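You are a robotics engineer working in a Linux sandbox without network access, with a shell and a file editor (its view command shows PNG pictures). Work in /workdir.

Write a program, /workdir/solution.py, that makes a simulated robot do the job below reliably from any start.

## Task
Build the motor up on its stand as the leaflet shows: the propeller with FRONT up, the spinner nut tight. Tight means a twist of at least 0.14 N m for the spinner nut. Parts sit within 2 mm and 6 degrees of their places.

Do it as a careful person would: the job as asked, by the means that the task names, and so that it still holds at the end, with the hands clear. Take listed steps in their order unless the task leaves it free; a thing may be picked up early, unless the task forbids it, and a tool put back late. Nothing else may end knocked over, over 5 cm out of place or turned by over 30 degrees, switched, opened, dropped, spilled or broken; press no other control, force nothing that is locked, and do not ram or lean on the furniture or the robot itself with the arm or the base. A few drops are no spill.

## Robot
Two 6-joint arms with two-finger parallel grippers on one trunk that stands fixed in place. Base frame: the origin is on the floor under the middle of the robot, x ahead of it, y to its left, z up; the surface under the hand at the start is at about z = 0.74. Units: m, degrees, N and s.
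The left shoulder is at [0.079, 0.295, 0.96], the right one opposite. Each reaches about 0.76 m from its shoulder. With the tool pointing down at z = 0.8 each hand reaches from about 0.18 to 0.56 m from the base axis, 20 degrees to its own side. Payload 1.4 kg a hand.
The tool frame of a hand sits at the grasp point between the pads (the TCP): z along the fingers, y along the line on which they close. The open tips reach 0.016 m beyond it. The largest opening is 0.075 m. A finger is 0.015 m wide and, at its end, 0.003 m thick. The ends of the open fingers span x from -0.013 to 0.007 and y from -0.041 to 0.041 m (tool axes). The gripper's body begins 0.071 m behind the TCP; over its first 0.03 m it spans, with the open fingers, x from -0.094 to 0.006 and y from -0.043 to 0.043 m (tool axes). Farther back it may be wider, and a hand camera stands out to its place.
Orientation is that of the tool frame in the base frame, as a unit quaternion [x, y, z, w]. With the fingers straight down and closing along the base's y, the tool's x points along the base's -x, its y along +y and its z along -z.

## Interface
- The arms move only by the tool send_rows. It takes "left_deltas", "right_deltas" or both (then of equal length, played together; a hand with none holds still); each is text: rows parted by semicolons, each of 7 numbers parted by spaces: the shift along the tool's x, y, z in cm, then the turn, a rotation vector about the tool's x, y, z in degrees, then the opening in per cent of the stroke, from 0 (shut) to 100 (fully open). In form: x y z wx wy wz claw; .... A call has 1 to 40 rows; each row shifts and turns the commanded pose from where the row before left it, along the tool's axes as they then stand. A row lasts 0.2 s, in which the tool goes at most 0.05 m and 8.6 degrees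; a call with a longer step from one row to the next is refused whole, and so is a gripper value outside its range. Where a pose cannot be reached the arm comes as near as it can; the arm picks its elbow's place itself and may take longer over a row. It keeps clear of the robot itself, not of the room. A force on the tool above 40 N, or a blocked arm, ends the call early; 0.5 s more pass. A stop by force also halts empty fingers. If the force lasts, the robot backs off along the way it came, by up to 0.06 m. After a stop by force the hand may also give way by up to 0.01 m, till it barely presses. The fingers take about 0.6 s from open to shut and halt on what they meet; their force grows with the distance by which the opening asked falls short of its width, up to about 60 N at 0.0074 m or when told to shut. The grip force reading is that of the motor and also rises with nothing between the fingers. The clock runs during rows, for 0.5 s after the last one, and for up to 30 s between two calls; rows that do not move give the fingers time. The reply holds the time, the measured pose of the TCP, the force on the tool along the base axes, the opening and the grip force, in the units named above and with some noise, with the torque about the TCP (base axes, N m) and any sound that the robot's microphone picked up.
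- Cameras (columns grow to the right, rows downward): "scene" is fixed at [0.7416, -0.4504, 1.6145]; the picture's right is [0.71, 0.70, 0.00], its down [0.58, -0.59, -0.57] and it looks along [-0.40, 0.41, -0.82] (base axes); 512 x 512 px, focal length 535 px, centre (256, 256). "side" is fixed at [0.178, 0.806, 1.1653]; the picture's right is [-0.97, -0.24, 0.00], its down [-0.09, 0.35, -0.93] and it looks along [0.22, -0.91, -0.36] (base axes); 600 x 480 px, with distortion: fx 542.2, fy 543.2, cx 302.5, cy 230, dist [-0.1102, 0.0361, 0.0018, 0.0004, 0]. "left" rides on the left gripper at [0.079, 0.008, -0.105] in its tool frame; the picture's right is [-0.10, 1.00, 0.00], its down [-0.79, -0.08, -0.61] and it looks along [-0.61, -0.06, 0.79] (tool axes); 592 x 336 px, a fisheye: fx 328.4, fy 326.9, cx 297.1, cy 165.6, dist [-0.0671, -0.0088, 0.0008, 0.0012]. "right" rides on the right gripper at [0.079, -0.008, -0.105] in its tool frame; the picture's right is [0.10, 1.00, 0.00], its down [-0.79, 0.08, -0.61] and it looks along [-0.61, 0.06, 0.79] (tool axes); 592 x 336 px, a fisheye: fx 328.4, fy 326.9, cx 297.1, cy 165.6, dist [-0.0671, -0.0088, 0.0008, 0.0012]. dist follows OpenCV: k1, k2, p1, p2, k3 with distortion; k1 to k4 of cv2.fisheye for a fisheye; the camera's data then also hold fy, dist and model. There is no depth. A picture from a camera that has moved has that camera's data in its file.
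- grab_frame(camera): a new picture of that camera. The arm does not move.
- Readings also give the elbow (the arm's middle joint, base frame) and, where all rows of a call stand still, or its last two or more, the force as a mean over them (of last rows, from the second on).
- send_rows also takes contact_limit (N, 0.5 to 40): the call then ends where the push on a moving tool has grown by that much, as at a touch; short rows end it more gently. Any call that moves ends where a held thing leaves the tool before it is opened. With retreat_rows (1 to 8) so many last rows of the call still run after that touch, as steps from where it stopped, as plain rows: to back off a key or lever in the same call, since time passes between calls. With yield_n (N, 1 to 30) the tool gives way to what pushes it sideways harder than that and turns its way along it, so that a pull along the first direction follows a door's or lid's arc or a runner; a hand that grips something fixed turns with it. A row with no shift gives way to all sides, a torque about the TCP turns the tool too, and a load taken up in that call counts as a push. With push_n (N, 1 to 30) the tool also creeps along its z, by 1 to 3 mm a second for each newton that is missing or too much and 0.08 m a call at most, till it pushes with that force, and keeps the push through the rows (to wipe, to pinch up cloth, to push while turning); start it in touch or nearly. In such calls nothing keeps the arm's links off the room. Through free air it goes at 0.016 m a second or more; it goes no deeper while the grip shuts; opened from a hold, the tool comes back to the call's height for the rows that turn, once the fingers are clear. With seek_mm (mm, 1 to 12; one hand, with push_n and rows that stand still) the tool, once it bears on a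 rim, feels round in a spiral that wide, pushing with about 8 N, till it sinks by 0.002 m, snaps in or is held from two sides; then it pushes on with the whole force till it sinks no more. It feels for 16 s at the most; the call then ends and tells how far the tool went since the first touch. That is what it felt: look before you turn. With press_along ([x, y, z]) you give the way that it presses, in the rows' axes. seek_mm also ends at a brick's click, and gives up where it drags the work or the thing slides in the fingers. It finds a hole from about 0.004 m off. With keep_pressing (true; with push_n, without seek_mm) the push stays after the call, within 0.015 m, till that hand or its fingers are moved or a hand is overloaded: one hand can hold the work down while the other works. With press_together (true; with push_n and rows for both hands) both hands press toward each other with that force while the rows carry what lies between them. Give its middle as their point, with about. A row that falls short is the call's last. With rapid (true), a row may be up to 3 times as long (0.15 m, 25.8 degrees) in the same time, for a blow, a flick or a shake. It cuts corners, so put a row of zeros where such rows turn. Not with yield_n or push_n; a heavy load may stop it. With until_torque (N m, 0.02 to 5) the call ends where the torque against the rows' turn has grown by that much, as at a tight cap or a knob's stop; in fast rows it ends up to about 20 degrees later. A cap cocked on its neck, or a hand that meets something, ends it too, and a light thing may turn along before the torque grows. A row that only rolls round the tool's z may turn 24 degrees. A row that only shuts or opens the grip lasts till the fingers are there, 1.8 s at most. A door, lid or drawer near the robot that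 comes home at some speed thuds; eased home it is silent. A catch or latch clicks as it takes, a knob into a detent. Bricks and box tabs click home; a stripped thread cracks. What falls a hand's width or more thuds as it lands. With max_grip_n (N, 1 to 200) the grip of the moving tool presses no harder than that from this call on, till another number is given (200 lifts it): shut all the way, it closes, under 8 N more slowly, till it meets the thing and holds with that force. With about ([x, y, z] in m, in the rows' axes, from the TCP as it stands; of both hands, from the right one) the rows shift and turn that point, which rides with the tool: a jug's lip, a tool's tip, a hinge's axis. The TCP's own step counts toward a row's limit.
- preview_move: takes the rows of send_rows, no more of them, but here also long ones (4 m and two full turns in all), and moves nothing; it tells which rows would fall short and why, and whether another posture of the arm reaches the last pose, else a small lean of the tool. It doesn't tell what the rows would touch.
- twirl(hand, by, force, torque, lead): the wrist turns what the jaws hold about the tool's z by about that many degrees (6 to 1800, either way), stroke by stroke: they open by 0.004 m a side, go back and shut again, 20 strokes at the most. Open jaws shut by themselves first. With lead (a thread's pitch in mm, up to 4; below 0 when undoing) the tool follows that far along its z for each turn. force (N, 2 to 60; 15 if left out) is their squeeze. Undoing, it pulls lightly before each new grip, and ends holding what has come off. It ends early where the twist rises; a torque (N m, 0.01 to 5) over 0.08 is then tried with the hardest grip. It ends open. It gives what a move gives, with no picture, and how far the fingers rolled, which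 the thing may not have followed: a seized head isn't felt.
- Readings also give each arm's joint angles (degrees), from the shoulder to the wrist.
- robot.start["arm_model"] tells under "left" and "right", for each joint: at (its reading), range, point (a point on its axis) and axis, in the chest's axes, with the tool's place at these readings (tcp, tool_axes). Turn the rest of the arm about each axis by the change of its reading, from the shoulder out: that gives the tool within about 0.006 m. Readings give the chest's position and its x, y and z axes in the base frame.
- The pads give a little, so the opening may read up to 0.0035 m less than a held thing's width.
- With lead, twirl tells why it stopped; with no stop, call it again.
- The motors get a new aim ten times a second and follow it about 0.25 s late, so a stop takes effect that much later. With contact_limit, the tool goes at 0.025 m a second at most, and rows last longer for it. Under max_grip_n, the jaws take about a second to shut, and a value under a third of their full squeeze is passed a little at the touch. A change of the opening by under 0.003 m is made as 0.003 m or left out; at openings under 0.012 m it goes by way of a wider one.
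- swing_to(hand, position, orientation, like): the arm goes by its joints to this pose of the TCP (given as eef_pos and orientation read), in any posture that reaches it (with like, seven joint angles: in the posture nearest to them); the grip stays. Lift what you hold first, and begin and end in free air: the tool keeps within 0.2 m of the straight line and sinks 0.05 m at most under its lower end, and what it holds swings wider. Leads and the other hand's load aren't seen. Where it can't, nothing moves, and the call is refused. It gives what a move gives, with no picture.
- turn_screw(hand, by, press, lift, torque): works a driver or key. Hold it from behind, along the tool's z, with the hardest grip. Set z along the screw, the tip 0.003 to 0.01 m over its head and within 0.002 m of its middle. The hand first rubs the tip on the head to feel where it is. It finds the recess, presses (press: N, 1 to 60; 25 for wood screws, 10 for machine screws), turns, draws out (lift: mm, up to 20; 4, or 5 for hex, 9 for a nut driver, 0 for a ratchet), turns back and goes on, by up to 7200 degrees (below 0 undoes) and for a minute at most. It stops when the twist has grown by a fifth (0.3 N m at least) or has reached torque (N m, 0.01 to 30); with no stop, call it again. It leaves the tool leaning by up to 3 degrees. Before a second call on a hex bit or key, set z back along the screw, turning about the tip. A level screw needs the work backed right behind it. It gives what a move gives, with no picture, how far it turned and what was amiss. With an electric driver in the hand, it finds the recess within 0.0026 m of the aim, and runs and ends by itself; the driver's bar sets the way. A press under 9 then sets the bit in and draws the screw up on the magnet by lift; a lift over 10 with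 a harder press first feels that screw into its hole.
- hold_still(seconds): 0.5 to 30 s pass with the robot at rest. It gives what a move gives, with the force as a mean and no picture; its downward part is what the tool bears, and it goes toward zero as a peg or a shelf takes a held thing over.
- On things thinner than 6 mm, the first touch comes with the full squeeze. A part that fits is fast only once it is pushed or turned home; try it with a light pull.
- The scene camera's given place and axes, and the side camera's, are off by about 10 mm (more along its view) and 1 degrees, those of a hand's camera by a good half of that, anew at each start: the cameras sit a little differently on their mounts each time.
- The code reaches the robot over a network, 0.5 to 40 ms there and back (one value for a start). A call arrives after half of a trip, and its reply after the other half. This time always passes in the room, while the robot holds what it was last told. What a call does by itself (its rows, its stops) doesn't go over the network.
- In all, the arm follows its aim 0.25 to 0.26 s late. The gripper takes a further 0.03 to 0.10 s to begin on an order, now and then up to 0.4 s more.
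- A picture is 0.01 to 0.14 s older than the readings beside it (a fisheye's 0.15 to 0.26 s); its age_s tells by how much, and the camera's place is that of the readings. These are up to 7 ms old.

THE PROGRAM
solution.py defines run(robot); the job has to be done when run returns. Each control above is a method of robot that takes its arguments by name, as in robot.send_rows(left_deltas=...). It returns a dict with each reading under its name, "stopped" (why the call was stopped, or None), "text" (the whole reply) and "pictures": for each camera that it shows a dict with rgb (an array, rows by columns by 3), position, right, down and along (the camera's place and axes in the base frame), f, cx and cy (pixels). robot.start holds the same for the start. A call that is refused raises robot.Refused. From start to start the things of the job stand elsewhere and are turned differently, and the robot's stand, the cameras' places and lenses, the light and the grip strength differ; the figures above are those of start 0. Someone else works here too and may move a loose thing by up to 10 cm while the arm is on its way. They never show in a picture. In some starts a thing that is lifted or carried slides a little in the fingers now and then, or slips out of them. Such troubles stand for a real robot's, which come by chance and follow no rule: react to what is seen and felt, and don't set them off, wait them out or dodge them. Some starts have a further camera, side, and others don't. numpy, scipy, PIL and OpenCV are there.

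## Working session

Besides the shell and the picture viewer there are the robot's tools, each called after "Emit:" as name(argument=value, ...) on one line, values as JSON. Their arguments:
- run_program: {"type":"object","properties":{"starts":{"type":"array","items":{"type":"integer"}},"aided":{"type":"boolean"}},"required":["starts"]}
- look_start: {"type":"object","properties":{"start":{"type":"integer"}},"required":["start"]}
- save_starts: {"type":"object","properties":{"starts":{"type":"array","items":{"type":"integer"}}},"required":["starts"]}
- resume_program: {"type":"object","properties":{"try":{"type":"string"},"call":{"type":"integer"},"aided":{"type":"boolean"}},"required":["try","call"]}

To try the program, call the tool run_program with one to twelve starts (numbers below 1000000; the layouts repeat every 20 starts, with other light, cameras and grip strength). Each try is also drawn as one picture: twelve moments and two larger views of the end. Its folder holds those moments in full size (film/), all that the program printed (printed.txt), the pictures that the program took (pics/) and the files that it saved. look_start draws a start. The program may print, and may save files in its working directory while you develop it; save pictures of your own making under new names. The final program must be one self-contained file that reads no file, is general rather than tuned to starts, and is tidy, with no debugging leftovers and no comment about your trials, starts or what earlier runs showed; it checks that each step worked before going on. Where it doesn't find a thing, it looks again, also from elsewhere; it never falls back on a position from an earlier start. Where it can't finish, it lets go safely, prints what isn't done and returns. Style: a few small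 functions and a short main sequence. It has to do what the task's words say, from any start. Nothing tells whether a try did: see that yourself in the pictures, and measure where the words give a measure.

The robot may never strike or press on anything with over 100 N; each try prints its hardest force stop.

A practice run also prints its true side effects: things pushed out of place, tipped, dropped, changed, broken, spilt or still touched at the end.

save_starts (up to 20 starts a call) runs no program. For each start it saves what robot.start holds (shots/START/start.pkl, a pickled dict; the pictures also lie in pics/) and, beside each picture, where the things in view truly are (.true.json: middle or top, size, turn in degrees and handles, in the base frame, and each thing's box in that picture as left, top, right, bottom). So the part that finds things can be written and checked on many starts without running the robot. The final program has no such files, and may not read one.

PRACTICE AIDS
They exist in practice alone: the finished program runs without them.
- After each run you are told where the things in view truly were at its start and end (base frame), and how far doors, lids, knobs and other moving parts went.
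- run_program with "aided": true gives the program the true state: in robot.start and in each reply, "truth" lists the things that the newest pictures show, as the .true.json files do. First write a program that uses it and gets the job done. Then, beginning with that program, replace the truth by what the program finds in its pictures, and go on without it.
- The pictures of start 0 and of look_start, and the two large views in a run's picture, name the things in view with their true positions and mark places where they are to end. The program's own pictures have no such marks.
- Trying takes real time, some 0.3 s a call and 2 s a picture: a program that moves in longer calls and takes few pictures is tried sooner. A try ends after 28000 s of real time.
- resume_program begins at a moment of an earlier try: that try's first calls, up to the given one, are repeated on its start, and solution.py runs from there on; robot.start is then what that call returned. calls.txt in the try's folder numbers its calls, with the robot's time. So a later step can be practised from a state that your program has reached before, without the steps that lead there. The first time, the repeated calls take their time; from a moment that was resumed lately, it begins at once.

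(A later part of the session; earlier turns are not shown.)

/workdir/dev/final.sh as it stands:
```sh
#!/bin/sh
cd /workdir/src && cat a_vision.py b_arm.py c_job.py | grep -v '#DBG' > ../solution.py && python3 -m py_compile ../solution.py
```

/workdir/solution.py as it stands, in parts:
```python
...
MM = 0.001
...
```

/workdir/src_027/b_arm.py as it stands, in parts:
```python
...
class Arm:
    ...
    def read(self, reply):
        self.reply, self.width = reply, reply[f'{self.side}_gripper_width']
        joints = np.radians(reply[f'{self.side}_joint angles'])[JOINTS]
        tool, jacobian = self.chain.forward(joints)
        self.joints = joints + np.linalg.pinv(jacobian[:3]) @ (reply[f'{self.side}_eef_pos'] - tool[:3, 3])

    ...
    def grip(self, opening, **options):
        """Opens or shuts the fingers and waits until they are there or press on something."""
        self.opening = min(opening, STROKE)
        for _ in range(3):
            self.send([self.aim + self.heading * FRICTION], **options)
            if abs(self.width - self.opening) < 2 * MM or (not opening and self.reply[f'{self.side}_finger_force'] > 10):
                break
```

```bash
cd /workdir && sed -n 930,1340p solution.py
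```

```text
    def is_around(self, shape, point, views):
        """Whether a part that has gone from a point is found near it, in these views or in wider ones."""
        views = views + self.inspect(self.busy, np.r_[max(point[0] - 0.06, 0.25), point[1], point[2] + 0.04])
        where = find(shape, views, around(point, 0.12) & self.vacant(shape, self.loose, [point]))
        if where is not None:
            self.loose[shape] = where
        return where is not None

    def locate(self, shape):
        """Takes a close look at a loose part. If it has gone, looks around its place, then over the whole bench."""
        empty = []
        for _ in range(4):
            point = np.r_[shape.middle(self.loose[shape])[:2], shape.rest + shape.top]
            views = self.inspect(self.nearest(point)[0], point)
            where = pinpoint(shape, views, around(point, 0.04) & self.vacant(shape, self.loose))
            if where is not None:
                self.loose[shape] = where
                return
            empty.append(point)
            if len(empty) > 1 or not self.is_around(shape, point, views):
                self.survey(list(self.loose), empty)
        raise Trouble('it is not clearly seen')

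    def is_seated(self, shape, seat):
        """Whether close pictures show a part on the stand's axis at this height. They also update that axis."""
        views = self.inspect(self.busy, self.axis + UP * max(seat + shape.top, 0.11))
        where, fit = refine(shape, views, pose(self.axis + UP * seat), (2, 2, 0))
        if fit[0] < 0.3 or fit[1] < 0.28 or abs(where[2, 3] - seat) > 3 * MM:
            return False
        self.built[shape] = with_yaw(shape, views, where)
        self.loose.pop(shape, None)
        self.axis[:2] += (where[:2, 3] - self.axis[:2]) * 0.5
        return True


# ---------------------------------------------------------------- putting parts on

@dataclass(frozen=True)
class Step:
    shape: Shape
    grip: float     # height of the fingertips above the part's foot
    entry: float    # height of its foot as it meets the post or shaft
    seat: float     # and when it is home

    @property
    def opening(self):
        return min(STROKE, 2 * self.shape.radius + 0.024)


STEPS = [Step(shape, *np.array(heights) * MM) for shape, *heights in (
    (STATOR, 6, 84, 58), (BELL, 10, 82, 59), (HUB, 1.5, 125, 89), (BACKPLATE, -2, 125, 97),
    (PROPELLER, 2, 125, 102), (WASHER, -1.5, 125, 113), (NUT, 4.5, 126, 125))]


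@contextmanager
def attempt(shape):
    """Reports a mishap and goes on."""
    try:
        yield
    except Trouble as trouble:
        print(f'With the {shape.name}: {trouble}')


def yaw_on_stand(bench, arm, shape):
    """The blades are to point away from the robot, which leaves both sides free, and lie between the fingers."""
    ahead = yaw_of(bench.axis - (bench.left.shoulder + bench.right.shoulder) / 2)
    if shape is WASHER:
        return ahead + (yaw_of(bench.built[PROPELLER][:3, 0]) - ahead + 90) % 180 - 90
    return ahead if shape is PROPELLER else arm.bearing(bench.axis)


def grips_from_above(bench, arm, step):
    """Ways to take an upright part in which it can be put on the stand, as (cost, its pose, the tool's)."""
    where = bench.loose[step.shape]
    bearing = arm.bearing(where[:3, 3])
    yaws = bearing + np.arange(-105, 106, 15)
    if step.shape is PROPELLER:
        yaws = yaw_of(where[:3, 0]) + np.array([-180, 0, 180])
    for pitch in (15, 22, 30, 38, 45):
        above = bench.axis + UP * (step.entry + step.grip + 0.02)
        if arm.reaches(hand(above, pitch, yaw_on_stand(bench, arm, step.shape))):
            for yaw in yaws:
                tool = raised(facing(where, yaw) @ hand(UP * step.grip, pitch, 0), 1.5 * MM)
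                yield pitch + abs(yaw - bearing) / 4 + abs(tool[2, 1]) * 200, facing(where, yaw), tool


def grips_across(where):
    """Ways to take a part that lies on its side. The more the hand leans, the farther it can right it."""
    for turn, pitch in ((0, -32), (0, -20), (0, 0), (0, 30), (180, 44), (180, 30), (180, 15)):
        tool = backed(hand(apply(where, UP * 0.011), pitch, yaw_of(where[:3, 2]) + turn), -0.005)
        yield 3 * (-pitch if turn else pitch), where, tool


def grips(bench, arm, step):
    """Ways for an arm to take a part, as (its pose, the tool's): in reach, clear of its neighbours, best first."""
    where, posts, options = bench.loose[step.shape], bench.posts(step.shape), []
    points = np.vstack([hand_points(step.opening), hand_points(2 * step.shape.radius)])
    for cost, part, tool in grips_from_above(bench, arm, step) if is_upright(where) else grips_across(where):
        spare = min(room(apply(tool, points), posts), 0.015)
        if spare > -0.03 and clearance(apply(tool, points), posts) > -0.002:
            options.append((cost - spare * 4000, part, tool))
    for _, part, tool in sorted(options, key=lambda option: option[0]):
        if arm.reaches(tool, moved(tool, UP * 0.04)):
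            yield part, tool


def reach_for(bench, step):
    """Brings an open hand just above a part. Returns the part's pose and the tool's for the grip."""
    point = bench.loose[step.shape][:3, 3]
    for arm in bench.nearest(point):
        for where, tool in grips(bench, arm, step):
            if arm is not bench.busy:
                bench.go_over(arm, point)
            arm.opening = step.opening
            ready = moved(tool, (where[:3, 2] if is_upright(where) else UP) * (step.shape.height + 0.012 - step.grip))
            way = raised(arm.tool, 0.14), raised(ready, 0.14), moved(ready, UP * 0.012)
            if arm.allows(*way, tool):
                arm.move(*way)
                arm.settle(ready)
                return where, tool
    raise Trouble('no hand can get at it')


def come_down(arm, tool):
    """Goes exactly to a low pose, gently where that is close to the board."""
    arm.settle(raised(tool, 4 * MM), tries=4)
    if apply(tool, TIP)[2] < 3 * MM:
        arm.wiggle(tool, speed=0.02, size=1.4)


def pick(bench, step):
    """Finds a loose part and shuts a hand on it."""
    shape = step.shape
    bench.locate(shape)
    expected, tool = reach_for(bench, step)
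    arm = bench.busy
    view = arm.look()
    where, fit = refine(shape, [view], expected, (2, 0, 0))
    if fit[0] < 0.8 * shape.clear:
        raise Trouble('it has moved')
    if shape is PROPELLER and not shows_front(view, where):
        raise Trouble('FRONT does not show on top')
    bench.loose[shape] = where
    come_down(arm, where @ inverse(expected) @ tool)
    arm.grip(0, max_grip_n=50)
    if abs(arm.width - 2 * shape.radius) > 4 * MM:
        raise Trouble('the fingers missed it')
    arm.look()
    arm.held = inverse(arm.tool) @ where
    arm.held[1, 3] = 0    # the fingers centre it


def stand_up(bench, step):
    """Sets a part that was taken lying on its side back on its foot, where it was laid out."""
    arm, point = bench.busy, np.r_[bench.laid_out[step.shape][:2], 0.018]
    for turn in (-75, 75, -105, 105, -45, 45):
        tool = backed(hand(point, 50 if arm.held[0, 2] < 0 else -40, arm.bearing(point) + turn), -0.005)
        above = moved(tool, UP * 0.04)
        if arm.reaches(tool, above) and room(apply(tool, hand_points(STROKE)), bench.posts(step.shape)) > 0.005:
            arm.move(moved(arm.tool, UP * 0.04), speed=0.04)
            travel(arm, above)
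            arm.look()
            arm.settle(moved(tool, UP * 0.008), tries=2)
            arm.wiggle(tool, speed=0.02, size=1.4)
            return
    put_back(arm, step.shape, bench.loose[step.shape])
    raise Trouble('it lies on its side')


def carry(arm, goal):
    """Lifts the held part and brings it over a pose."""
    arm.move(moved(arm.tool, UP * 0.03), speed=0.04)
    ends = [moved(end, UP * (0.165 - end[2, 3])) for end in (arm.part, goal)]
    arm.move(*(arm.holding(where) for where in [*ends, moved(goal, UP * 0.04)]))


def check_grip(arm, shape, spread=3):
    """Sees how far the held part has slid in the fingers. Tells whether it is still upright in them."""
    view = arm.look()
    where, fit = refine(shape, [view], arm.part, (0, spread, 0))
    if fit[0] > 0.28:
        arm.held = inverse(arm.tool) @ where
    return fit[0] > 0.28


def land(arm, goal):
    """Hovers until the shoulder alone would bring the part to its goal, then lowers it by that one joint."""
    def miss():
        offset = (arm.part - goal)[:3, 3]
        return np.linalg.norm(offset - way / way[2] * offset[2])

    swing = arm.chain.forward(arm.joints)[1][:, 1]
    way = swing[:3] + np.cross(swing[3:], (arm.part - arm.tool)[:3, 3])
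    for allowed in np.linspace(0.5, 1.3, 10) * MM:
        arm.settle(arm.holding(moved(goal, way / way[2] * 0.004)))
        if miss() < allowed and arm.look() and miss() < allowed + 0.2 * MM:
            break
    arm.heading = np.eye(6)[1]
    path = arm.aim + np.outer(np.linspace(0, 0.012, 8) / -way[2], arm.heading)
    arm.aim = path[-1]
    arm.send(path + arm.heading * FRICTION)


def works_in(arm, step, goal):
    """Whether the landed part sinks on, with some jiggling if need be."""
    for press in (0, 1.5, 2.5):
        if press:
            arm.wiggle(arm.holding(goal), size=2, press=press)
        if arm.part[2, 3] < max(step.entry - 0.003, step.seat + 0.002):
            return True
    return False


def enter(arm, step, goal):
    """Gets the held part's hole onto the post or shaft, feeling a little short of it and beyond if need be."""
    for ahead in np.array([-0.5, -0.5, -2.5, 1.5, -4.5, 3.5]) * MM:
        aim = goal @ pose([ahead, 0, 0])
        arm.settle(arm.holding(moved(aim, UP * 0.022)))
        if not check_grip(arm, step.shape):
            raise Trouble('it sits askew in the fingers')
        land(arm, aim)
        if works_in(arm, step, aim):
            return
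    raise Trouble('it does not go on')


def release(arm):
    arm.wiggle(arm.tool, size=1)
    arm.held = None
    arm.grip(arm.width + 0.016)
    arm.move(moved(arm.tool, UP * 0.03), speed=0.05)
    arm.move(raised(arm.tool, 0.17))


def put_back(arm, shape, place):
    """Sets the part down where it came from, if the hand still holds it."""
    arm.grip(0)
    if arm.width > 0.003:
        carry(arm, place)
        check_grip(arm, shape, spread=12)
        arm.settle(arm.holding(moved(place, UP * 0.02)), tries=2)
        arm.wiggle(arm.holding(place), speed=0.025, size=1.8, press=1)


def put_on(bench, step):
    """Carries the held part to the stand and slides it down to its seat."""
    arm = bench.busy
    seat = facing(pose(bench.axis + UP * step.seat), yaw_on_stand(bench, arm, step.shape))
    entry = moved(seat, UP * (step.entry - step.seat))
    try:
        carry(arm, entry)
        enter(arm, step, entry)
    except Trouble:
        put_back(arm, step.shape, bench.loose[step.shape])
        raise
    for press in (2, 6):
        arm.wiggle(arm.holding(seat), speed=0.025, size=1.8, press=press)
        if arm.part[2, 3] < step.seat + 0.002:
            break


def fit_part(bench, step):
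    """Gets one part onto the stand, starting over after a mishap."""
    for _ in range(6):
        if step.shape is STATOR and not bench.is_seated(STAND, 0):
            bench.find_all()
        with attempt(step.shape):
            pick(bench, step)
            if is_upright(bench.loose[step.shape]):
                put_on(bench, step)
            else:
                stand_up(bench, step)
        with attempt(step.shape):
            release(bench.busy)
        with attempt(step.shape):
            if bench.is_seated(step.shape, step.seat):
                return
    raise Trouble(f'the {step.shape.name} could not be seated')


# ---------------------------------------------------------------- tightening the nut

THREAD, NUT_HOME = 1.25 * MM, 0.117
SNUG, TIGHT = 0.125, 0.22    # N m as the motors read it, which leaves a margin for their friction


def hold_bell(bench, arm, yaw):
    """Grips the bell from the side, under the blades, since the rotor would turn with the nut."""
    grip = hand(bench.axis + UP * 0.069, 70, yaw)
    away = -unit(grip[:3, 2] * [1, 1, 0])
    arm.opening = STROKE
    travel(arm, hand(bench.axis + away * 0.12 + UP * 0.17, 30, yaw))
    arm.move(hand(bench.axis + away * 0.08 + UP * 0.11, 55, yaw))
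    arm.look()
    arm.move(backed(grip, 0.045))
    arm.settle(backed(grip, 0.04))
    view = arm.look()
    where, fit = refine(BELL, [view], pose(bench.axis + UP * STEPS[1].seat), (3, 2, 0))
    arm.settle(moved(grip, (where[:3, 3] - bench.axis) * [1, 1, 0] - away * 0.003), tries=3)
    arm.grip(0, max_grip_n=40)
    if abs(arm.width - 2 * BELL.radius) > 4 * MM:
        raise Trouble('the fingers missed the bell')


def arc(bench, height, yaws):
    """Poses of the hand that turns the nut. It leans back to keep clear of the hand on the bell."""
    return [facing(pose(bench.axis + UP * height), yaw) @ hand(np.array([0.001, 0, 0.0065]), 40, 0) for yaw in yaws]


def reach_round_nut(bench, arm, height, yaws):
    """Brings the open fingers round the nut and to the beginning of a stroke."""
    start = arc(bench, height, [np.mean(yaws)])[0]
    arm.opening = 0.04
    travel(arm, backed(start, 0.09))
    arm.move(backed(start, 0.03))
    arm.settle(backed(start, 0.025))
    arm.look()
    arm.settle(start, tries=2)
    arm.grip(0.034)
    arm.move(*arc(bench, height, yaws[len(yaws) // 2::-1]))


def stroke(turner, holder, way, squeeze):
    """Turns the nut along a way, as hard as the squeeze lets it. Returns the twist that both hands felt."""
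    turner.grip(0, max_grip_n=squeeze)
    if abs(turner.width - 2 * NUT.radius) > 4 * MM:
        raise Trouble('the fingers missed it')
    with suppress(Trouble):
        turner.move(*way)
    holder.read(turner.reply)
    rolled_off = turner.reply['stopped']    # which the fingers do only where the nut resists
    twist = SNUG if rolled_off else min(turner.twist, (turner.twist - holder.twist) / 2)
    turner.grip(0.034)
    if abs(holder.width - 2 * BELL.radius) > 4 * MM:
        raise Trouble('the bell has slipped from the fingers')
    return twist


def run_nut_down(bench, turner, holder, yaw):
    """Turns the nut clockwise, in shorter and firmer strokes once it is snug, until it has twice felt tight."""
    height, squeeze, twists = bench.built[NUT][2, 3] + 0.5 * MM, 30, [0]
    yaws = [y for y in yaw + np.arange(40, -41, -10) if turner.reaches(*arc(bench, height + 0.005, [y]))]
    if len(yaws) < 3:
        raise Trouble('no hand can get at it')
    reach_round_nut(bench, turner, height, yaws)
    while len(twists) < 60 and squeeze < 75:
        snug = twists[-1] >= SNUG
        if snug or len(twists) % 6 == 1:
            turner.look()
            turner.settle(arc(bench, height, yaws)[0], tries=2)
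        squeeze += 6 if snug else 0
        twists.append(stroke(turner, holder, arc(bench, height - 0.002, yaws[:5] if snug else yaws), squeeze))
        if sum(twist > TIGHT for twist in twists) == 2:
            return
        height = max(NUT_HOME, height - THREAD * np.ptp(yaws) / 360)
        turner.move(*arc(bench, height, np.linspace(yaw_of(turner.tool[:3, 2]), yaws[0], 9)))
    raise Trouble('it does not get tight')


def withdraw(bench, arm):
    """Lets go of the motor and parks the hand."""
    if np.linalg.norm((arm.tool[:3, 3] - bench.axis)[:2]) < 0.06:
        arm.grip(arm.width + 0.026)
        arm.move(backed(arm.tool, 0.06), speed=0.05)
    arm.move(raised(backed(arm.tool, 0.02), 0.17))
    bench.park(arm)


def tighten(bench):
    """One hand holds the rotor while the other turns the nut, then pictures must show it home."""
    turner, holder = bench.nearest(bench.axis)
    side = 1 if turner is bench.left else -1
    for _ in range(3):
        blades, tight = yaw_on_stand(bench, holder, WASHER), False
        bench.park(bench.busy)
        with attempt(NUT):
            hold_bell(bench, holder, blades + 90 * side)
            run_nut_down(bench, turner, holder, blades - 85 * side)
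            tight = True
        for arm in (turner, holder):
            with attempt(NUT):
                withdraw(bench, arm)
        bench.busy = turner
        if bench.is_seated(NUT, NUT_HOME) and tight:
            return
        bench.is_seated(PROPELLER, STEPS[4].seat)
    raise Trouble('the spinner nut is not tight')


def run(robot):
    bench = Bench(robot)
    try:
        bench.find_grid()
        bench.find_all()
        for step in STEPS:
            fit_part(bench, step)
        tighten(bench)
        print('Done: the motor is built up and its nut is tight.')
    except (Trouble, robot.Refused) as trouble:
        missing = [step.shape.name for step in STEPS if step.shape not in bench.built]
        print(f'Not done: {trouble}. Parts not fitted: {", ".join(missing) or "none"}. The nut is not tight.')
    for arm in bench.arms:
        with suppress(Trouble, robot.Refused):
            bench.park(arm)
```

```bash
cd /workdir && python3 - <<'E'
p='src/b_arm.py'
s=open(p).read()
old="""            if abs(self.width - self.opening) < 2 * MM or (not opening and self.reply[f'{self.side}_finger_force'] > 10):
"""
new="""            pressing = not opening and self.reply[f'{self.side}_finger_force'] > 10
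            if pressing or abs(self.width - self.opening) < 2 * MM:
"""
assert old in s
open(p,'w').write(s.replace(old,new))
E
dev/final.sh && awk 'length>120' solution.py | wc -l && md5sum solution.py && cp solution.py sol_028.py
```

```text
0
5fd3f99634a8c48a44816251985d7cbb  solution.py
```

Emit:
run_program(starts=[100,101,102,103,104,105,106,107,108,109,110,111], aided=false)

```text
start 100: the program ran to its end; ended at 1026 s after 425 calls; force stops 0; side effects: none; picture: runs/028_start100/film.png
truly, at the start (base frame, m): wound stator middle [0.404, 0.335, 0.763], turned -24.0 degrees; motor bell middle [0.52, 0.202, 0.785], turned -134.0 degrees; drive hub middle [0.328, 0.125, 0.768], turned -90.0 degrees; spinner backplate middle [0.328, -0.255, 0.766], turned -90.0 degrees; large propeller middle [0.453, -0.3, 0.769], turned -90.0 degrees; propeller washer middle [0.328, -0.335, 0.766], turned -90.0 degrees; spinner nut middle [0.443, 0.265, 0.77], turned -90.0 degrees; motor stand middle [0.368, -0.065, 0.794], turned -90.0 degrees; motor board middle [0.358, -0.065, 0.755], turned -90.0 degrees; motor leaflet middle [0.675, -0.104, 0.873], turned -96.0 degrees
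truly, at the end (base frame, m): wound stator middle [0.368, -0.065, 0.821], turned -81.0 degrees; motor bell middle [0.368, -0.066, 0.844], turned -172.0 degrees; drive hub middle [0.368, -0.066, 0.845], turned -91.0 degrees; spinner backplate middle [0.368, -0.066, 0.851], turned -108.0 degrees; large propeller middle [0.367, -0.066, 0.859], turned -11.0 degrees; propeller washer middle [0.367, -0.066, 0.867], turned -48.0 degrees; spinner nut middle [0.368, -0.066, 0.887], turned -135.0 degrees; motor stand middle [0.368, -0.065, 0.794], turned -90.0 degrees; motor board middle [0.358, -0.065, 0.755], turned -90.0 degrees; trailing edge strip middle [0.58, -0.578, 0.755], turned 6.0 degrees; top spar middle [0.583, -0.63, 0.756], turned 0.0 degrees
Done: the motor is built up and its nut is tight.

start 101: the program ran to its end; ended at 1024 s after 426 calls; force stops 0; side effects: none; picture: runs/028_start101/film.png
truly, at the start (base frame, m): wound stator middle [0.523, 0.344, 0.763], turned 13.0 degrees; motor bell middle [0.604, 0.054, 0.785], turned -163.0 degrees; drive hub middle [0.428, 0.125, 0.768], turned -90.0 degrees; spinner backplate middle [0.428, -0.255, 0.766], turned -90.0 degrees; large propeller middle [0.553, -0.3, 0.769], turned -90.0 degrees; propeller washer middle [0.428, -0.335, 0.766], turned -90.0 degrees; spinner nut middle [0.543, 0.265, 0.77], turned -90.0 degrees
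truly, at the end (base frame, m): wound stator middle [0.468, -0.065, 0.821], turned -31.0 degrees; motor bell middle [0.468, -0.065, 0.844], turned 179.0 degrees; drive hub middle [0.468, -0.065, 0.845], turned -107.0 degrees; spinner backplate middle [0.468, -0.065, 0.851], turned -68.0 degrees; large propeller middle [0.467, -0.065, 0.859], turned -6.0 degrees; propeller washer middle [0.468, -0.065, 0.867], turned -89.0 degrees; spinner nut middle [0.468, -0.065, 0.887], turned -128.0 degrees; motor stand middle [0.468, -0.065, 0.794], turned -90.0 degrees; motor board middle [0.458, -0.065, 0.755], turned -90.0 degrees
Done: the motor is built up and its nut is tight.

start 102: the program ran to its end; ended at 1109 s after 459 calls; force stops 0; side effects: none; picture: runs/028_start102/film.png
truly, at the start (base frame, m): wound stator middle [0.349, 0.179, 0.763], turned -164.0 degrees; motor bell middle [0.506, 0.141, 0.785], turned -21.0 degrees; drive hub middle [0.328, 0.125, 0.768], turned -90.0 degrees; spinner backplate middle [0.328, -0.255, 0.766], turned -90.0 degrees; large propeller middle [0.453, -0.3, 0.769], turned -90.0 degrees; propeller washer middle [0.328, -0.335, 0.766], turned -90.0 degrees; spinner nut middle [0.443, 0.265, 0.77], turned -90.0 degrees; motor stand middle [0.368, -0.065, 0.794], turned -90.0 degrees; motor board middle [0.358, -0.065, 0.755], turned -90.0 degrees; motor leaflet middle [0.676, -0.086, 0.873], turned -92.0 degrees
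truly, at the end (base frame, m): wound stator middle [0.368, -0.065, 0.821], turned -146.0 degrees; motor bell middle [0.368, -0.065, 0.844], turned -51.0 degrees; drive hub middle [0.368, -0.065, 0.845], turned -90.0 degrees; spinner backplate middle [0.368, -0.065, 0.851], turned -99.0 degrees; large propeller middle [0.368, -0.065, 0.859], turned -9.0 degrees; propeller washer middle [0.368, -0.064, 0.867], turned -44.0 degrees; spinner nut middle [0.368, -0.065, 0.887], turned -133.0 degrees; motor stand middle [0.368, -0.065, 0.794], turned -90.0 degrees; motor board middle [0.358, -0.065, 0.755], turned -90.0 degrees; trailing edge strip middle [0.58, -0.578, 0.755], turned 6.0 degrees; top spar middle [0.583, -0.63, 0.756], turned 0.0 degrees; motor leaflet middle [0.676, -0.086, 0.873], turned -92.0 degrees
Done: the motor is built up and its nut is tight.

start 103: the program ran to its end; ended at 1134 s after 471 calls; force stops 0; side effects: none; picture: runs/028_start103/film.png
truly, at the start (base frame, m): wound stator middle [0.563, 0.305, 0.763], turned -179.0 degrees; motor bell middle [0.38, 0.227, 0.785], turned -170.0 degrees; drive hub middle [0.378, 0.125, 0.768], turned -90.0 degrees; spinner backplate middle [0.378, -0.255, 0.766], turned -90.0 degrees; large propeller middle [0.503, -0.3, 0.769], turned -90.0 degrees; propeller washer middle [0.378, -0.335, 0.766], turned -90.0 degrees; spinner nut middle [0.478, 0.275, 0.77], turned 120.0 degrees; motor stand middle [0.418, -0.065, 0.794], turned -90.0 degrees; motor board middle [0.408, -0.065, 0.755], turned -90.0 degrees; motor leaflet middle [0.724, -0.131, 0.873], turned -88.0 degrees
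truly, at the end (base frame, m): wound stator middle [0.418, -0.065, 0.821], turned 135.0 degrees; motor bell middle [0.418, -0.064, 0.844], turned 159.0 degrees; drive hub middle [0.418, -0.065, 0.845], turned -108.0 degrees; spinner backplate middle [0.418, -0.065, 0.851], turned -64.0 degrees; large propeller middle [0.418, -0.065, 0.859], turned -9.0 degrees; propeller washer middle [0.418, -0.065, 0.867], turned -92.0 degrees; spinner nut middle [0.418, -0.064, 0.887], turned 79.0 degrees; motor stand middle [0.418, -0.065, 0.794], turned -90.0 degrees; motor board middle [0.408, -0.065, 0.755], turned -90.0 degrees; trailing edge strip middle [0.63, -0.578, 0.755], turned 6.0 degrees
Done: the motor is built up and its nut is tight.

start 104: the program ran to its end; ended at 1032 s after 429 calls; force stops 0; side effects: none; picture: runs/028_start104/film.png
truly, at the start (base frame, m): wound stator middle [0.342, 0.325, 0.763], turned -179.0 degrees; motor bell middle [0.52, 0.276, 0.785], turned 153.0 degrees; drive hub middle [0.328, 0.175, 0.768], turned -90.0 degrees; spinner backplate middle [0.328, -0.205, 0.766], turned -90.0 degrees; large propeller middle [0.453, -0.25, 0.769], turned -90.0 degrees; propeller washer middle [0.328, -0.285, 0.766], turned -90.0 degrees; spinner nut middle [0.443, 0.315, 0.77], turned -90.0 degrees; motor stand middle [0.368, -0.015, 0.794], turned -90.0 degrees; motor board middle [0.358, -0.015, 0.755], turned -90.0 degrees; trailing edge strip middle [0.58, -0.528, 0.755], turned 6.0 degrees; top spar middle [0.583, -0.58, 0.756], turned 0.0 degrees; leading edge dowel middle [0.583, -0.614, 0.756], turned 0.0 degrees; rear spar middle [0.582, -0.646, 0.757], turned 0.0 degrees
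truly, at the end (base frame, m): wound stator middle [0.368, -0.015, 0.821], turned 176.0 degrees; motor bell middle [0.368, -0.015, 0.844], turned 109.0 degrees; drive hub middle [0.368, -0.015, 0.845], turned -82.0 degrees; spinner backplate middle [0.368, -0.015, 0.851], turned -97.0 degrees; large propeller middle [0.368, -0.015, 0.859], turned 180.0 degrees; propeller washer middle [0.367, -0.015, 0.867], turned -139.0 degrees; spinner nut middle [0.368, -0.015, 0.887], turned -139.0 degrees; trailing edge strip middle [0.58, -0.528, 0.755], turned 6.0 degrees; motor stand middle [0.368, -0.015, 0.794], turned -90.0 degrees; motor board middle [0.358, -0.015, 0.755], turned -90.0 degrees; top spar middle [0.583, -0.58, 0.756], turned 0.0 degrees; leading edge dowel middle [0.583, -0.614, 0.756], turned 0.0 degrees; motor leaflet middle [0.674, -0.117, 0.873], turned -87.0 degrees; rear spar middle [0.582, -0.646, 0.757], turned 0.0 degrees
Done: the motor is built up and its nut is tight.

start 105: the program ran to its end; ended at 1147 s after 466 calls; force stops 0; side effects: none; picture: runs/028_start105/film.png
truly, at the start (base frame, m): wound stator middle [0.286, 0.235, 0.763], turned -80.0 degrees; motor bell middle [0.256, -0.049, 0.785], turned -73.0 degrees; drive hub middle [0.328, 0.125, 0.768], turned -90.0 degrees; spinner backplate middle [0.328, -0.255, 0.766], turned -90.0 degrees; large propeller middle [0.453, -0.3, 0.769], turned -90.0 degrees; propeller washer middle [0.328, -0.335, 0.766], turned -90.0 degrees; spinner nut middle [0.443, 0.265, 0.77], turned -90.0 degrees; motor stand middle [0.368, -0.065, 0.794], turned -90.0 degrees; motor board middle [0.358, -0.065, 0.755], turned -90.0 degrees; motor leaflet middle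 [0.66, -0.129, 0.873], turned -90.0 degrees
truly, at the end (base frame, m): wound stator middle [0.368, -0.066, 0.821], turned -82.0 degrees; motor bell middle [0.368, -0.066, 0.844], turned -124.0 degrees; drive hub middle [0.369, -0.066, 0.845], turned -98.0 degrees; spinner backplate middle [0.369, -0.066, 0.851], turned -114.0 degrees; large propeller middle [0.368, -0.066, 0.859], turned -9.0 degrees; propeller washer middle [0.368, -0.066, 0.867], turned -45.0 degrees; spinner nut middle [0.368, -0.066, 0.887], turned -143.0 degrees; motor stand middle [0.368, -0.065, 0.794], turned -90.0 degrees; motor board middle [0.358, -0.065, 0.755], turned -90.0 degrees; trailing edge strip middle [0.58, -0.578, 0.755], turned 6.0 degrees; motor leaflet middle [0.66, -0.129, 0.873], turned -90.0 degrees; top spar middle [0.583, -0.63, 0.756], turned 0.0 degrees
With the stator: it has moved
Done: the motor is built up and its nut is tight.

start 106: the program ran to its end; ended at 1128 s after 454 calls; force stops 0; side effects: none; picture: runs/028_start106/film.png
truly, at the start (base frame, m): wound stator middle [0.519, 0.073, 0.763], turned 97.0 degrees; motor bell middle [0.46, 0.184, 0.785], turned -46.0 degrees; drive hub middle [0.328, 0.175, 0.768], turned -90.0 degrees; spinner backplate middle [0.328, -0.205, 0.766], turned -90.0 degrees; large propeller middle [0.453, -0.25, 0.769], turned -90.0 degrees; propeller washer middle [0.328, -0.285, 0.766], turned -90.0 degrees; spinner nut middle [0.443, 0.315, 0.77], turned -90.0 degrees; motor stand middle [0.368, -0.015, 0.794], turned -90.0 degrees; motor board middle [0.358, -0.015, 0.755], turned -90.0 degrees; motor leaflet middle [0.673, 0.103, 0.873], turned -93.0 degrees
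truly, at the end (base frame, m): wound stator middle [0.368, -0.015, 0.821], turned 85.0 degrees; motor bell middle [0.368, -0.015, 0.844], turned -74.0 degrees; drive hub middle [0.369, -0.016, 0.845], turned -80.0 degrees; spinner backplate middle [0.369, -0.016, 0.851], turned -93.0 degrees; large propeller middle [0.368, -0.016, 0.859], turned 178.0 degrees; propeller washer middle [0.368, -0.016, 0.867], turned -139.0 degrees; spinner nut middle [0.368, -0.015, 0.887], turned -138.0 degrees; trailing edge strip middle [0.58, -0.528, 0.755], turned 6.0 degrees; motor stand middle [0.368, -0.015, 0.794], turned -90.0 degrees; motor board middle [0.358, -0.015, 0.755], turned -90.0 degrees; top spar middle [0.583, -0.58, 0.756], turned 0.0 degrees; leading edge dowel middle [0.583, -0.614, 0.756], turned 0.0 degrees; motor leaflet middle [0.673, 0.103, 0.873], turned -93.0 degrees; rear spar middle [0.581, -0.646, 0.757], turned 0.0 degrees
With the stator: it has moved
Done: the motor is built up and its nut is tight.

start 107: the program ran to its end; ended at 1068 s after 431 calls; force stops 0; side effects: none; picture: runs/028_start107/film.png
truly, at the start (base frame, m): wound stator middle [0.5, 0.024, 0.763], turned 140.0 degrees; motor bell middle [0.487, 0.196, 0.785], turned -88.0 degrees; drive hub middle [0.328, 0.075, 0.768], turned -90.0 degrees; spinner backplate middle [0.328, -0.305, 0.766], turned -90.0 degrees; large propeller middle [0.453, -0.35, 0.769], turned -90.0 degrees; propeller washer middle [0.328, -0.385, 0.766], turned -90.0 degrees; spinner nut middle [0.428, 0.258, 0.77], turned -144.0 degrees; motor stand middle [0.368, -0.115, 0.794], turned -90.0 degrees; motor board middle [0.358, -0.115, 0.755], turned -90.0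 degrees
truly, at the end (base frame, m): wound stator middle [0.368, -0.115, 0.821], turned 119.0 degrees; motor bell middle [0.368, -0.115, 0.844], turned -125.0 degrees; drive hub middle [0.368, -0.114, 0.845], turned -89.0 degrees; spinner backplate middle [0.368, -0.115, 0.851], turned -14.0 degrees; large propeller middle [0.368, -0.115, 0.859], turned -16.0 degrees; propeller washer middle [0.368, -0.115, 0.867], turned -61.0 degrees; spinner nut middle [0.368, -0.115, 0.887], turned 168.0 degrees; motor stand middle [0.368, -0.115, 0.794], turned -90.0 degrees; motor board middle [0.358, -0.115, 0.755], turned -90.0 degrees; trailing edge strip middle [0.58, -0.628, 0.755], turned 6.0 degrees
Done: the motor is built up and its nut is tight.

start 108: the program ran to its end; ended at 1079 s after 446 calls; force stops 0; side effects: none; picture: runs/028_start108/film.png
truly, at the start (base frame, m): wound stator middle [0.533, 0.31, 0.763], turned 63.0 degrees; motor bell middle [0.51, 0.096, 0.785], turned 133.0 degrees; drive hub middle [0.328, 0.225, 0.768], turned -90.0 degrees; spinner backplate middle [0.328, -0.155, 0.766], turned -90.0 degrees; large propeller middle [0.453, -0.2, 0.769], turned -90.0 degrees; propeller washer middle [0.328, -0.235, 0.766], turned -90.0 degrees; spinner nut middle [0.443, 0.365, 0.77], turned -90.0 degrees; motor stand middle [0.368, 0.035, 0.794], turned -90.0 degrees; motor board middle [0.358, 0.035, 0.755], turned -90.0 degrees
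truly, at the end (base frame, m): wound stator middle [0.369, 0.036, 0.821], turned 20.0 degrees; motor bell middle [0.369, 0.037, 0.844], turned 116.0 degrees; drive hub middle [0.369, 0.037, 0.845], turned -85.0 degrees; spinner backplate middle [0.369, 0.036, 0.851], turned -100.0 degrees; large propeller middle [0.369, 0.037, 0.859], turned -173.0 degrees; propeller washer middle [0.369, 0.037, 0.867], turned -144.0 degrees; spinner nut middle [0.369, 0.037, 0.887], turned -141.0 degrees; trailing edge strip middle [0.58, -0.478, 0.755], turned 6.0 degrees; motor stand middle [0.369, 0.036, 0.794], turned -90.0 degrees; top spar middle [0.583, -0.53, 0.756], turned 0.0 degrees; motor board middle [0.358, 0.035, 0.755], turned -90.0 degrees; leading edge dowel middle [0.583, -0.564, 0.756], turned 0.0 degrees; rear spar middle [0.582, -0.596, 0.757], turned 0.0 degrees; main spar middle [0.582, -0.628, 0.759], turned 0.0 degrees
Done: the motor is built up and its nut is tight.

start 109: the program ran to its end; ended at 1062 s after 440 calls; force stops 0; side effects: none; picture: runs/028_start109/film.png
truly, at the start (base frame, m): wound stator middle [0.357, 0.285, 0.763], turned -126.0 degrees; motor bell middle [0.515, 0.089, 0.785], turned 155.0 degrees; drive hub middle [0.378, 0.125, 0.768], turned -90.0 degrees; spinner backplate middle [0.378, -0.255, 0.766], turned -90.0 degrees; large propeller middle [0.503, -0.3, 0.769], turned -90.0 degrees; propeller washer middle [0.378, -0.335, 0.766], turned -90.0 degrees; spinner nut middle [0.5, 0.252, 0.77], turned -132.0 degrees; motor stand middle [0.418, -0.065, 0.794], turned -90.0 degrees; motor board middle [0.408, -0.065, 0.755], turned -90.0 degrees
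truly, at the end (base frame, m): wound stator middle [0.419, -0.066, 0.821], turned -152.0 degrees; motor bell middle [0.419, -0.066, 0.844], turned 129.0 degrees; drive hub middle [0.42, -0.066, 0.845], turned -106.0 degrees; spinner backplate middle [0.419, -0.066, 0.851], turned -65.0 degrees; large propeller middle [0.419, -0.067, 0.859], turned 173.0 degrees; propeller washer middle [0.419, -0.066, 0.867], turned -90.0 degrees; spinner nut middle [0.419, -0.066, 0.887], turned -154.0 degrees; motor stand middle [0.419, -0.066, 0.794], turned -90.0 degrees; motor board middle [0.408, -0.065, 0.755], turned -90.0 degrees; trailing edge strip middle [0.63, -0.578, 0.755], turned 6.0 degrees
With the spinner nut: it has moved
Done: the motor is built up and its nut is tight.

start 110: the program ran to its end; ended at 1005 s after 416 calls; force stops 0; side effects: none; picture: runs/028_start110/film.png
truly, at the start (base frame, m): wound stator middle [0.45, 0.223, 0.763], turned -54.0 degrees; motor bell middle [0.332, 0.406, 0.785], turned -132.0 degrees; drive hub middle [0.328, 0.275, 0.768], turned -90.0 degrees; spinner backplate middle [0.328, -0.105, 0.766], turned -90.0 degrees; large propeller middle [0.453, -0.15, 0.769], turned -90.0 degrees; propeller washer middle [0.328, -0.185, 0.766], turned -90.0 degrees; spinner nut middle [0.443, 0.415, 0.77], turned -90.0 degrees; motor stand middle [0.368, 0.085, 0.794], turned -90.0 degrees; motor board middle [0.358, 0.085, 0.755], turned -90.0 degrees; motor leaflet middle [0.665, 0.009, 0.873], turned -87.0 degrees
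truly, at the end (base frame, m): wound stator middle [0.368, 0.085, 0.821], turned -79.0 degrees; motor bell middle [0.369, 0.086, 0.844], turned 139.0 degrees; drive hub middle [0.369, 0.086, 0.845], turned -76.0 degrees; spinner backplate middle [0.369, 0.085, 0.851], turned -90.0 degrees; large propeller middle [0.368, 0.086, 0.859], turned -163.0 degrees; propeller washer middle [0.368, 0.086, 0.867], turned -128.0 degrees; spinner nut middle [0.369, 0.086, 0.887], turned -144.0 degrees; motor stand middle [0.369, 0.085, 0.794], turned -90.0 degrees; motor board middle [0.358, 0.085, 0.755], turned -90.0 degrees; trailing edge strip middle [0.58, -0.428, 0.755], turned 6.0 degrees; top spar middle [0.583, -0.48, 0.756], turned 0.0 degrees; leading edge dowel middle [0.583, -0.514, 0.756], turned 0.0 degrees; rear spar middle [0.582, -0.546, 0.757], turned 0.0 degrees; main spar middle [0.582, -0.578, 0.759], turned 0.0 degrees
Done: the motor is built up and its nut is tight.

start 111: the program ran to its end; ended at 1103 s after 464 calls; force stops 0; side effects: none; picture: runs/028_start111/film.png
truly, at the start (base frame, m): wound stator middle [0.587, 0.383, 0.763], turned -104.0 degrees; motor bell middle [0.552, 0.266, 0.785], turned 165.0 degrees; drive hub middle [0.428, 0.275, 0.768], turned -90.0 degrees; spinner backplate middle [0.428, -0.105, 0.766], turned -90.0 degrees; large propeller middle [0.553, -0.15, 0.769], turned -90.0 degrees; propeller washer middle [0.428, -0.185, 0.766], turned -90.0 degrees; spinner nut middle [0.532, 0.446, 0.77], turned -23.0 degrees; motor stand middle [0.468, 0.085, 0.794], turned -90.0 degrees; motor board middle [0.458, 0.085, 0.755], turned -90.0 degrees; trailing edge strip middle [0.68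, -0.428, 0.755], turned 6.0 degrees; top spar middle [0.683, -0.48, 0.756], turned 0.0 degrees
truly, at the end (base frame, m): wound stator middle [0.469, 0.085, 0.821], turned -139.0 degrees; motor bell middle [0.469, 0.086, 0.844], turned 137.0 degrees; drive hub middle [0.47, 0.086, 0.845], turned -118.0 degrees; spinner backplate middle [0.47, 0.086, 0.851], turned -79.0 degrees; large propeller middle [0.469, 0.086, 0.859], turned -168.0 degrees; propeller washer middle [0.469, 0.086, 0.867], turned -98.0 degrees; spinner nut middle [0.469, 0.086, 0.887], turned -72.0 degrees; motor stand middle [0.469, 0.086, 0.794], turned -90.0 degrees; motor board middle [0.458, 0.085, 0.755], turned -90.0 degrees; trailing edge strip middle [0.68, -0.428, 0.755], turned 6.0 degrees; top spar middle [0.683, -0.48, 0.756], turned 0.0 degrees; leading edge dowel middle [0.683, -0.514, 0.756], turned 0.0 degrees
Done: the motor is built up and its nut is tight.
```

View /workdir/runs/028_start108/film.png

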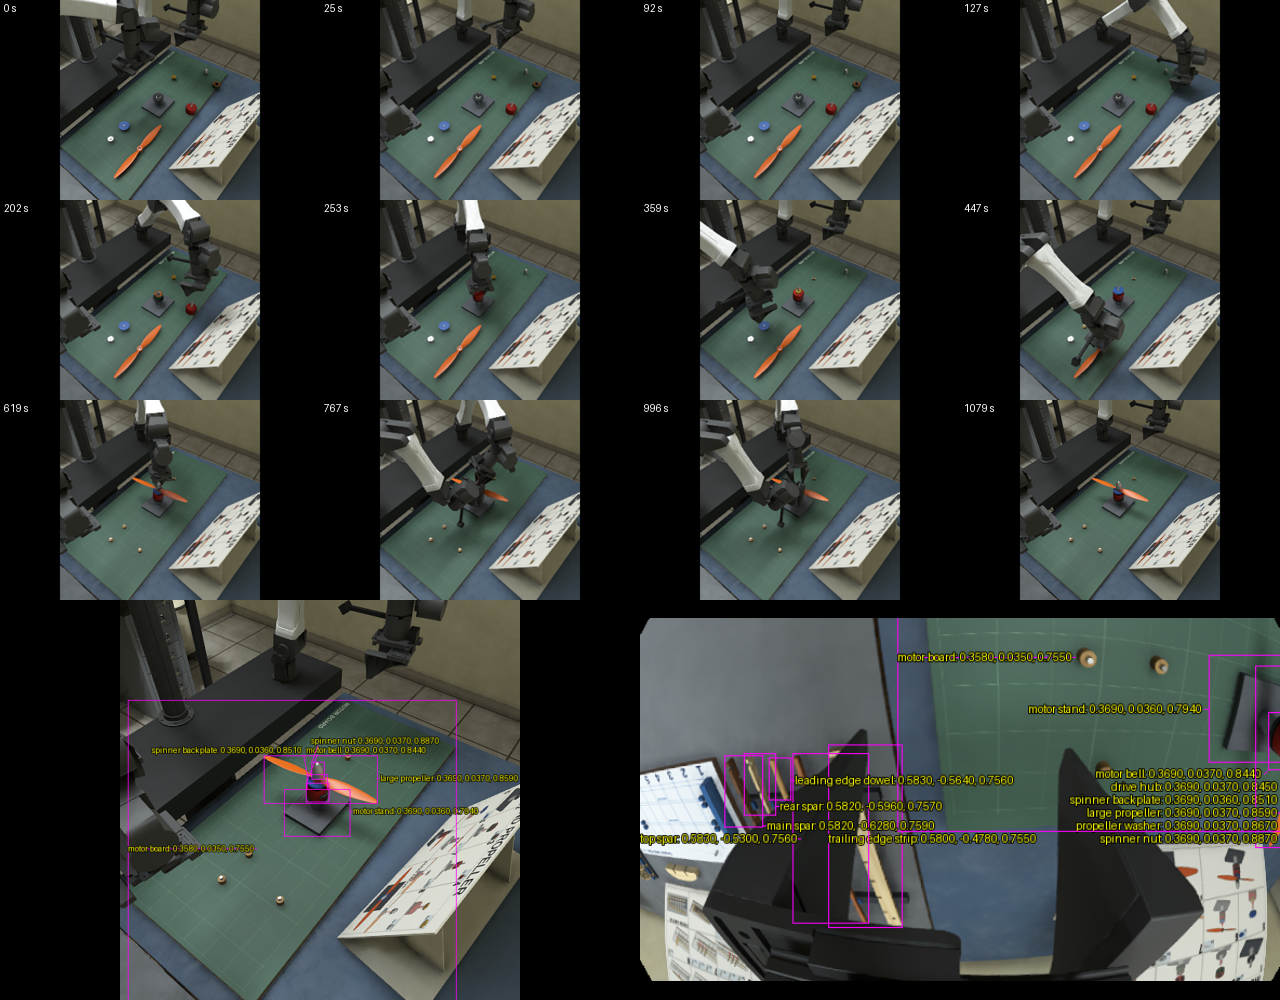

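```bash
cd /workdir && md5sum solution.py sol_028.py && ls runs/028_start108 runs/028_start108/film | head -40 && ls runs/028_start108/pics | tail -6 && tail -45 runs/028_start108/calls.txt | cut -c1-220
```

```text
5fd3f99634a8c48a44816251985d7cbb  solution.py
5fd3f99634a8c48a44816251985d7cbb  sol_028.py
runs/028_start108:
calls.txt
film
film.png
pics
printed.txt
solution.py

runs/028_start108/film:
00_0s.png
01_25s.png
02_92s.png
03_127s.png
04_202s.png
05_253s.png
06_359s.png
07_447s.png
08_619s.png
09_767s.png
10_996s.png
11_1079s.png
475_left.json
475_left.png
492_left.json
492_left.png
494_left.json
494_left.png
402 974.9 s send_rows
403 979.2 s send_rows
404 979.3 s grab_frame
405 982.3 s send_rows
406 985.1 s send_rows
407 986.2 s send_rows
408 990.6 s send_rows
409 992.0 s send_rows
410 996.3 s send_rows
411 997.9 s send_rows
412 1002.3 s send_rows
413 1003.4 s send_rows
414 1007.8 s send_rows
415 1009.3 s send_rows
416 1013.7 s send_rows
417 1015.1 s send_rows
418 1019.4 s send_rows
419 1019.5 s grab_frame
420 1022.3 s send_rows
421 1025.1 s send_rows
422 1026.2 s send_rows
423 1029.0 s send_rows
424 1030.3 s send_rows
425 1033.1 s send_rows
426 1033.2 s grab_frame
427 1036.0 s send_rows
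428 1038.8 s send_rows
429 1039.9 s send_rows
430 1042.7 s send_rows
431 1043.8 s send_rows
432 1045.2 s send_rows
433 1047.3 s send_rows
434 1048.5 s send_rows
435 1053.4 s send_rows
436 1054.8 s send_rows
437 1057.2 s send_rows
438 1058.7 s send_rows
439 1064.7 s send_rows
440 1068.1 s send_rows
441 1070.0 s send_rows
442 1070.0 s grab_frame
443 1072.9 s send_rows
444 1072.9 s grab_frame
445 1077.6 s send_rows
446 1079.2 s send_rows
```

```bash
cd /workdir && cat > dev/m28.py <<'E'
import glob, json, numpy as np, cv2
from PIL import Image
tiles=[];props=[]
for s in range(100,112):
    fs=sorted(glob.glob(f'runs/028_start{s}/pics/*.png'))
    im=np.array(Image.open(fs[-1]).convert('RGB'))
    t=cv2.resize(im[40:300,166:426],(300,300),interpolation=cv2.INTER_CUBIC)
    cv2.putText(t,str(s),(5,20),0,0.7,(255,255,0),2); tiles.append(t)
    print(s,len(fs),[f.split('/')[-1][:-4] for f in fs][:12])
Image.fromarray(np.vstack([np.hstack(tiles[i:i+4]) for i in (0,4,8)])).save('view/end28.png')
E
python3 dev/m28.py
```

```text
100 87 ['000_left', '000_right', '000_scene', '000_side', '002_left', '005_right', '007_left', '010_left', '012_left', '015_left', '018_left', '022_right']
101 89 ['000_left', '000_right', '000_scene', '000_side', '003_left', '005_right', '008_left', '010_left', '013_left', '015_left', '018_left', '022_right']
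102 91 ['000_left', '000_right', '000_scene', '000_side', '003_left', '005_right', '008_left', '010_left', '013_left', '015_left', '018_left', '022_right']
103 93 ['000_left', '000_right', '000_scene', '000_side', '003_left', '005_right', '008_left', '010_left', '013_left', '015_left', '018_left', '022_right']
104 88 ['000_left', '000_right', '000_scene', '000_side', '002_left', '005_right', '007_left', '010_left', '012_left', '014_left', '017_left', '021_right']
105 101 ['000_left', '000_right', '000_scene', '000_side', '003_left', '006_right', '008_left', '011_left', '013_left', '016_left', '019_left', '023_right']
106 97 ['000_left', '000_right', '000_scene', '000_side', '002_left', '005_right', '007_left', '010_left', '012_left', '015_left', '018_left', '022_right']
107 91 ['000_left', '000_right', '000_scene', '000_side', '003_left', '005_right', '008_left', '010_left', '013_left', '015_left', '018_left', '022_right']
108 91 ['000_left', '000_right', '000_scene', '000_side', '002_left', '005_right', '007_left', '010_left', '012_left', '015_left', '018_left', '022_right']
109 96 ['000_left', '000_right', '000_scene', '000_side', '003_left', '006_right', '008_left', '011_left', '013_left', '015_left', '018_left', '022_right']
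110 87 ['000_left', '000_right', '000_scene', '000_side', '002_left', '005_right', '007_left', '010_left', '012_left', '015_left', '018_left', '022_right']
111 89 ['000_left', '000_right', '000_scene', '000_side', '002_left', '005_right', '007_left', '010_left', '012_left', '014_left', '017_left', '021_right']
```

View /workdir/view/end28.png

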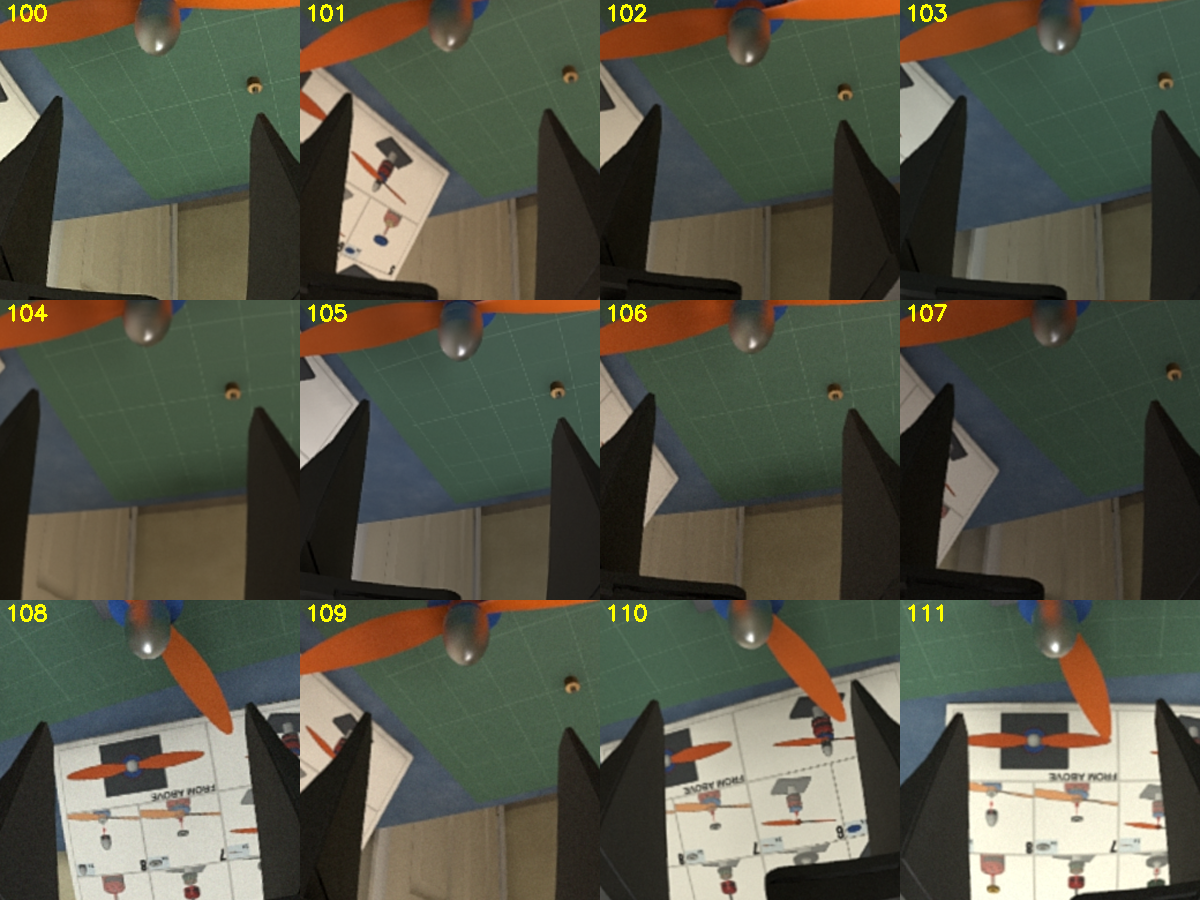

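```bash
cd /workdir && cat > dev/m28.py <<'E'
import glob, numpy as np, cv2
from PIL import Image
tiles=[]
for s in range(100,112):
    fs=[f for f in sorted(glob.glob(f'runs/028_start{s}/pics/*.png')) if 'left' in f or 'right' in f]
    ims=[np.array(Image.open(f).convert('RGB')).astype(float) for f in fs]
    def orange(im):
        c=im[120:215,270:330]; r,g,b=c.transpose(2,0,1)
        return ((r>1.5*g)&(g>1.35*b)&(r>70)).sum()
    sc=np.array([orange(i) for i in ims])
    k=np.nonzero(sc>0.7*sc.max())[0][-1]
    t=cv2.resize(ims[k][115:215,248:348].astype(np.uint8),(300,300),interpolation=cv2.INTER_CUBIC)
    cv2.putText(t,f'{s} {fs[k].split("/")[-1][:-4]}',(5,20),0,0.6,(255,255,0),2); tiles.append(t)
Image.fromarray(np.vstack([np.hstack(tiles[i:i+4]) for i in (0,4,8)])).save('view/front28.png')
E
python3 dev/m28.py; grep -n -i -E "start [0-9]|trial|debug|DBG|truth|open\(|pickle|TODO" solution.py; cat runs/028_start1*/printed.txt | sort | uniq -c
```

```text
     12 Done: the motor is built up and its nut is tight.
      1 With the spinner nut: it has moved
      2 With the stator: it has moved
```

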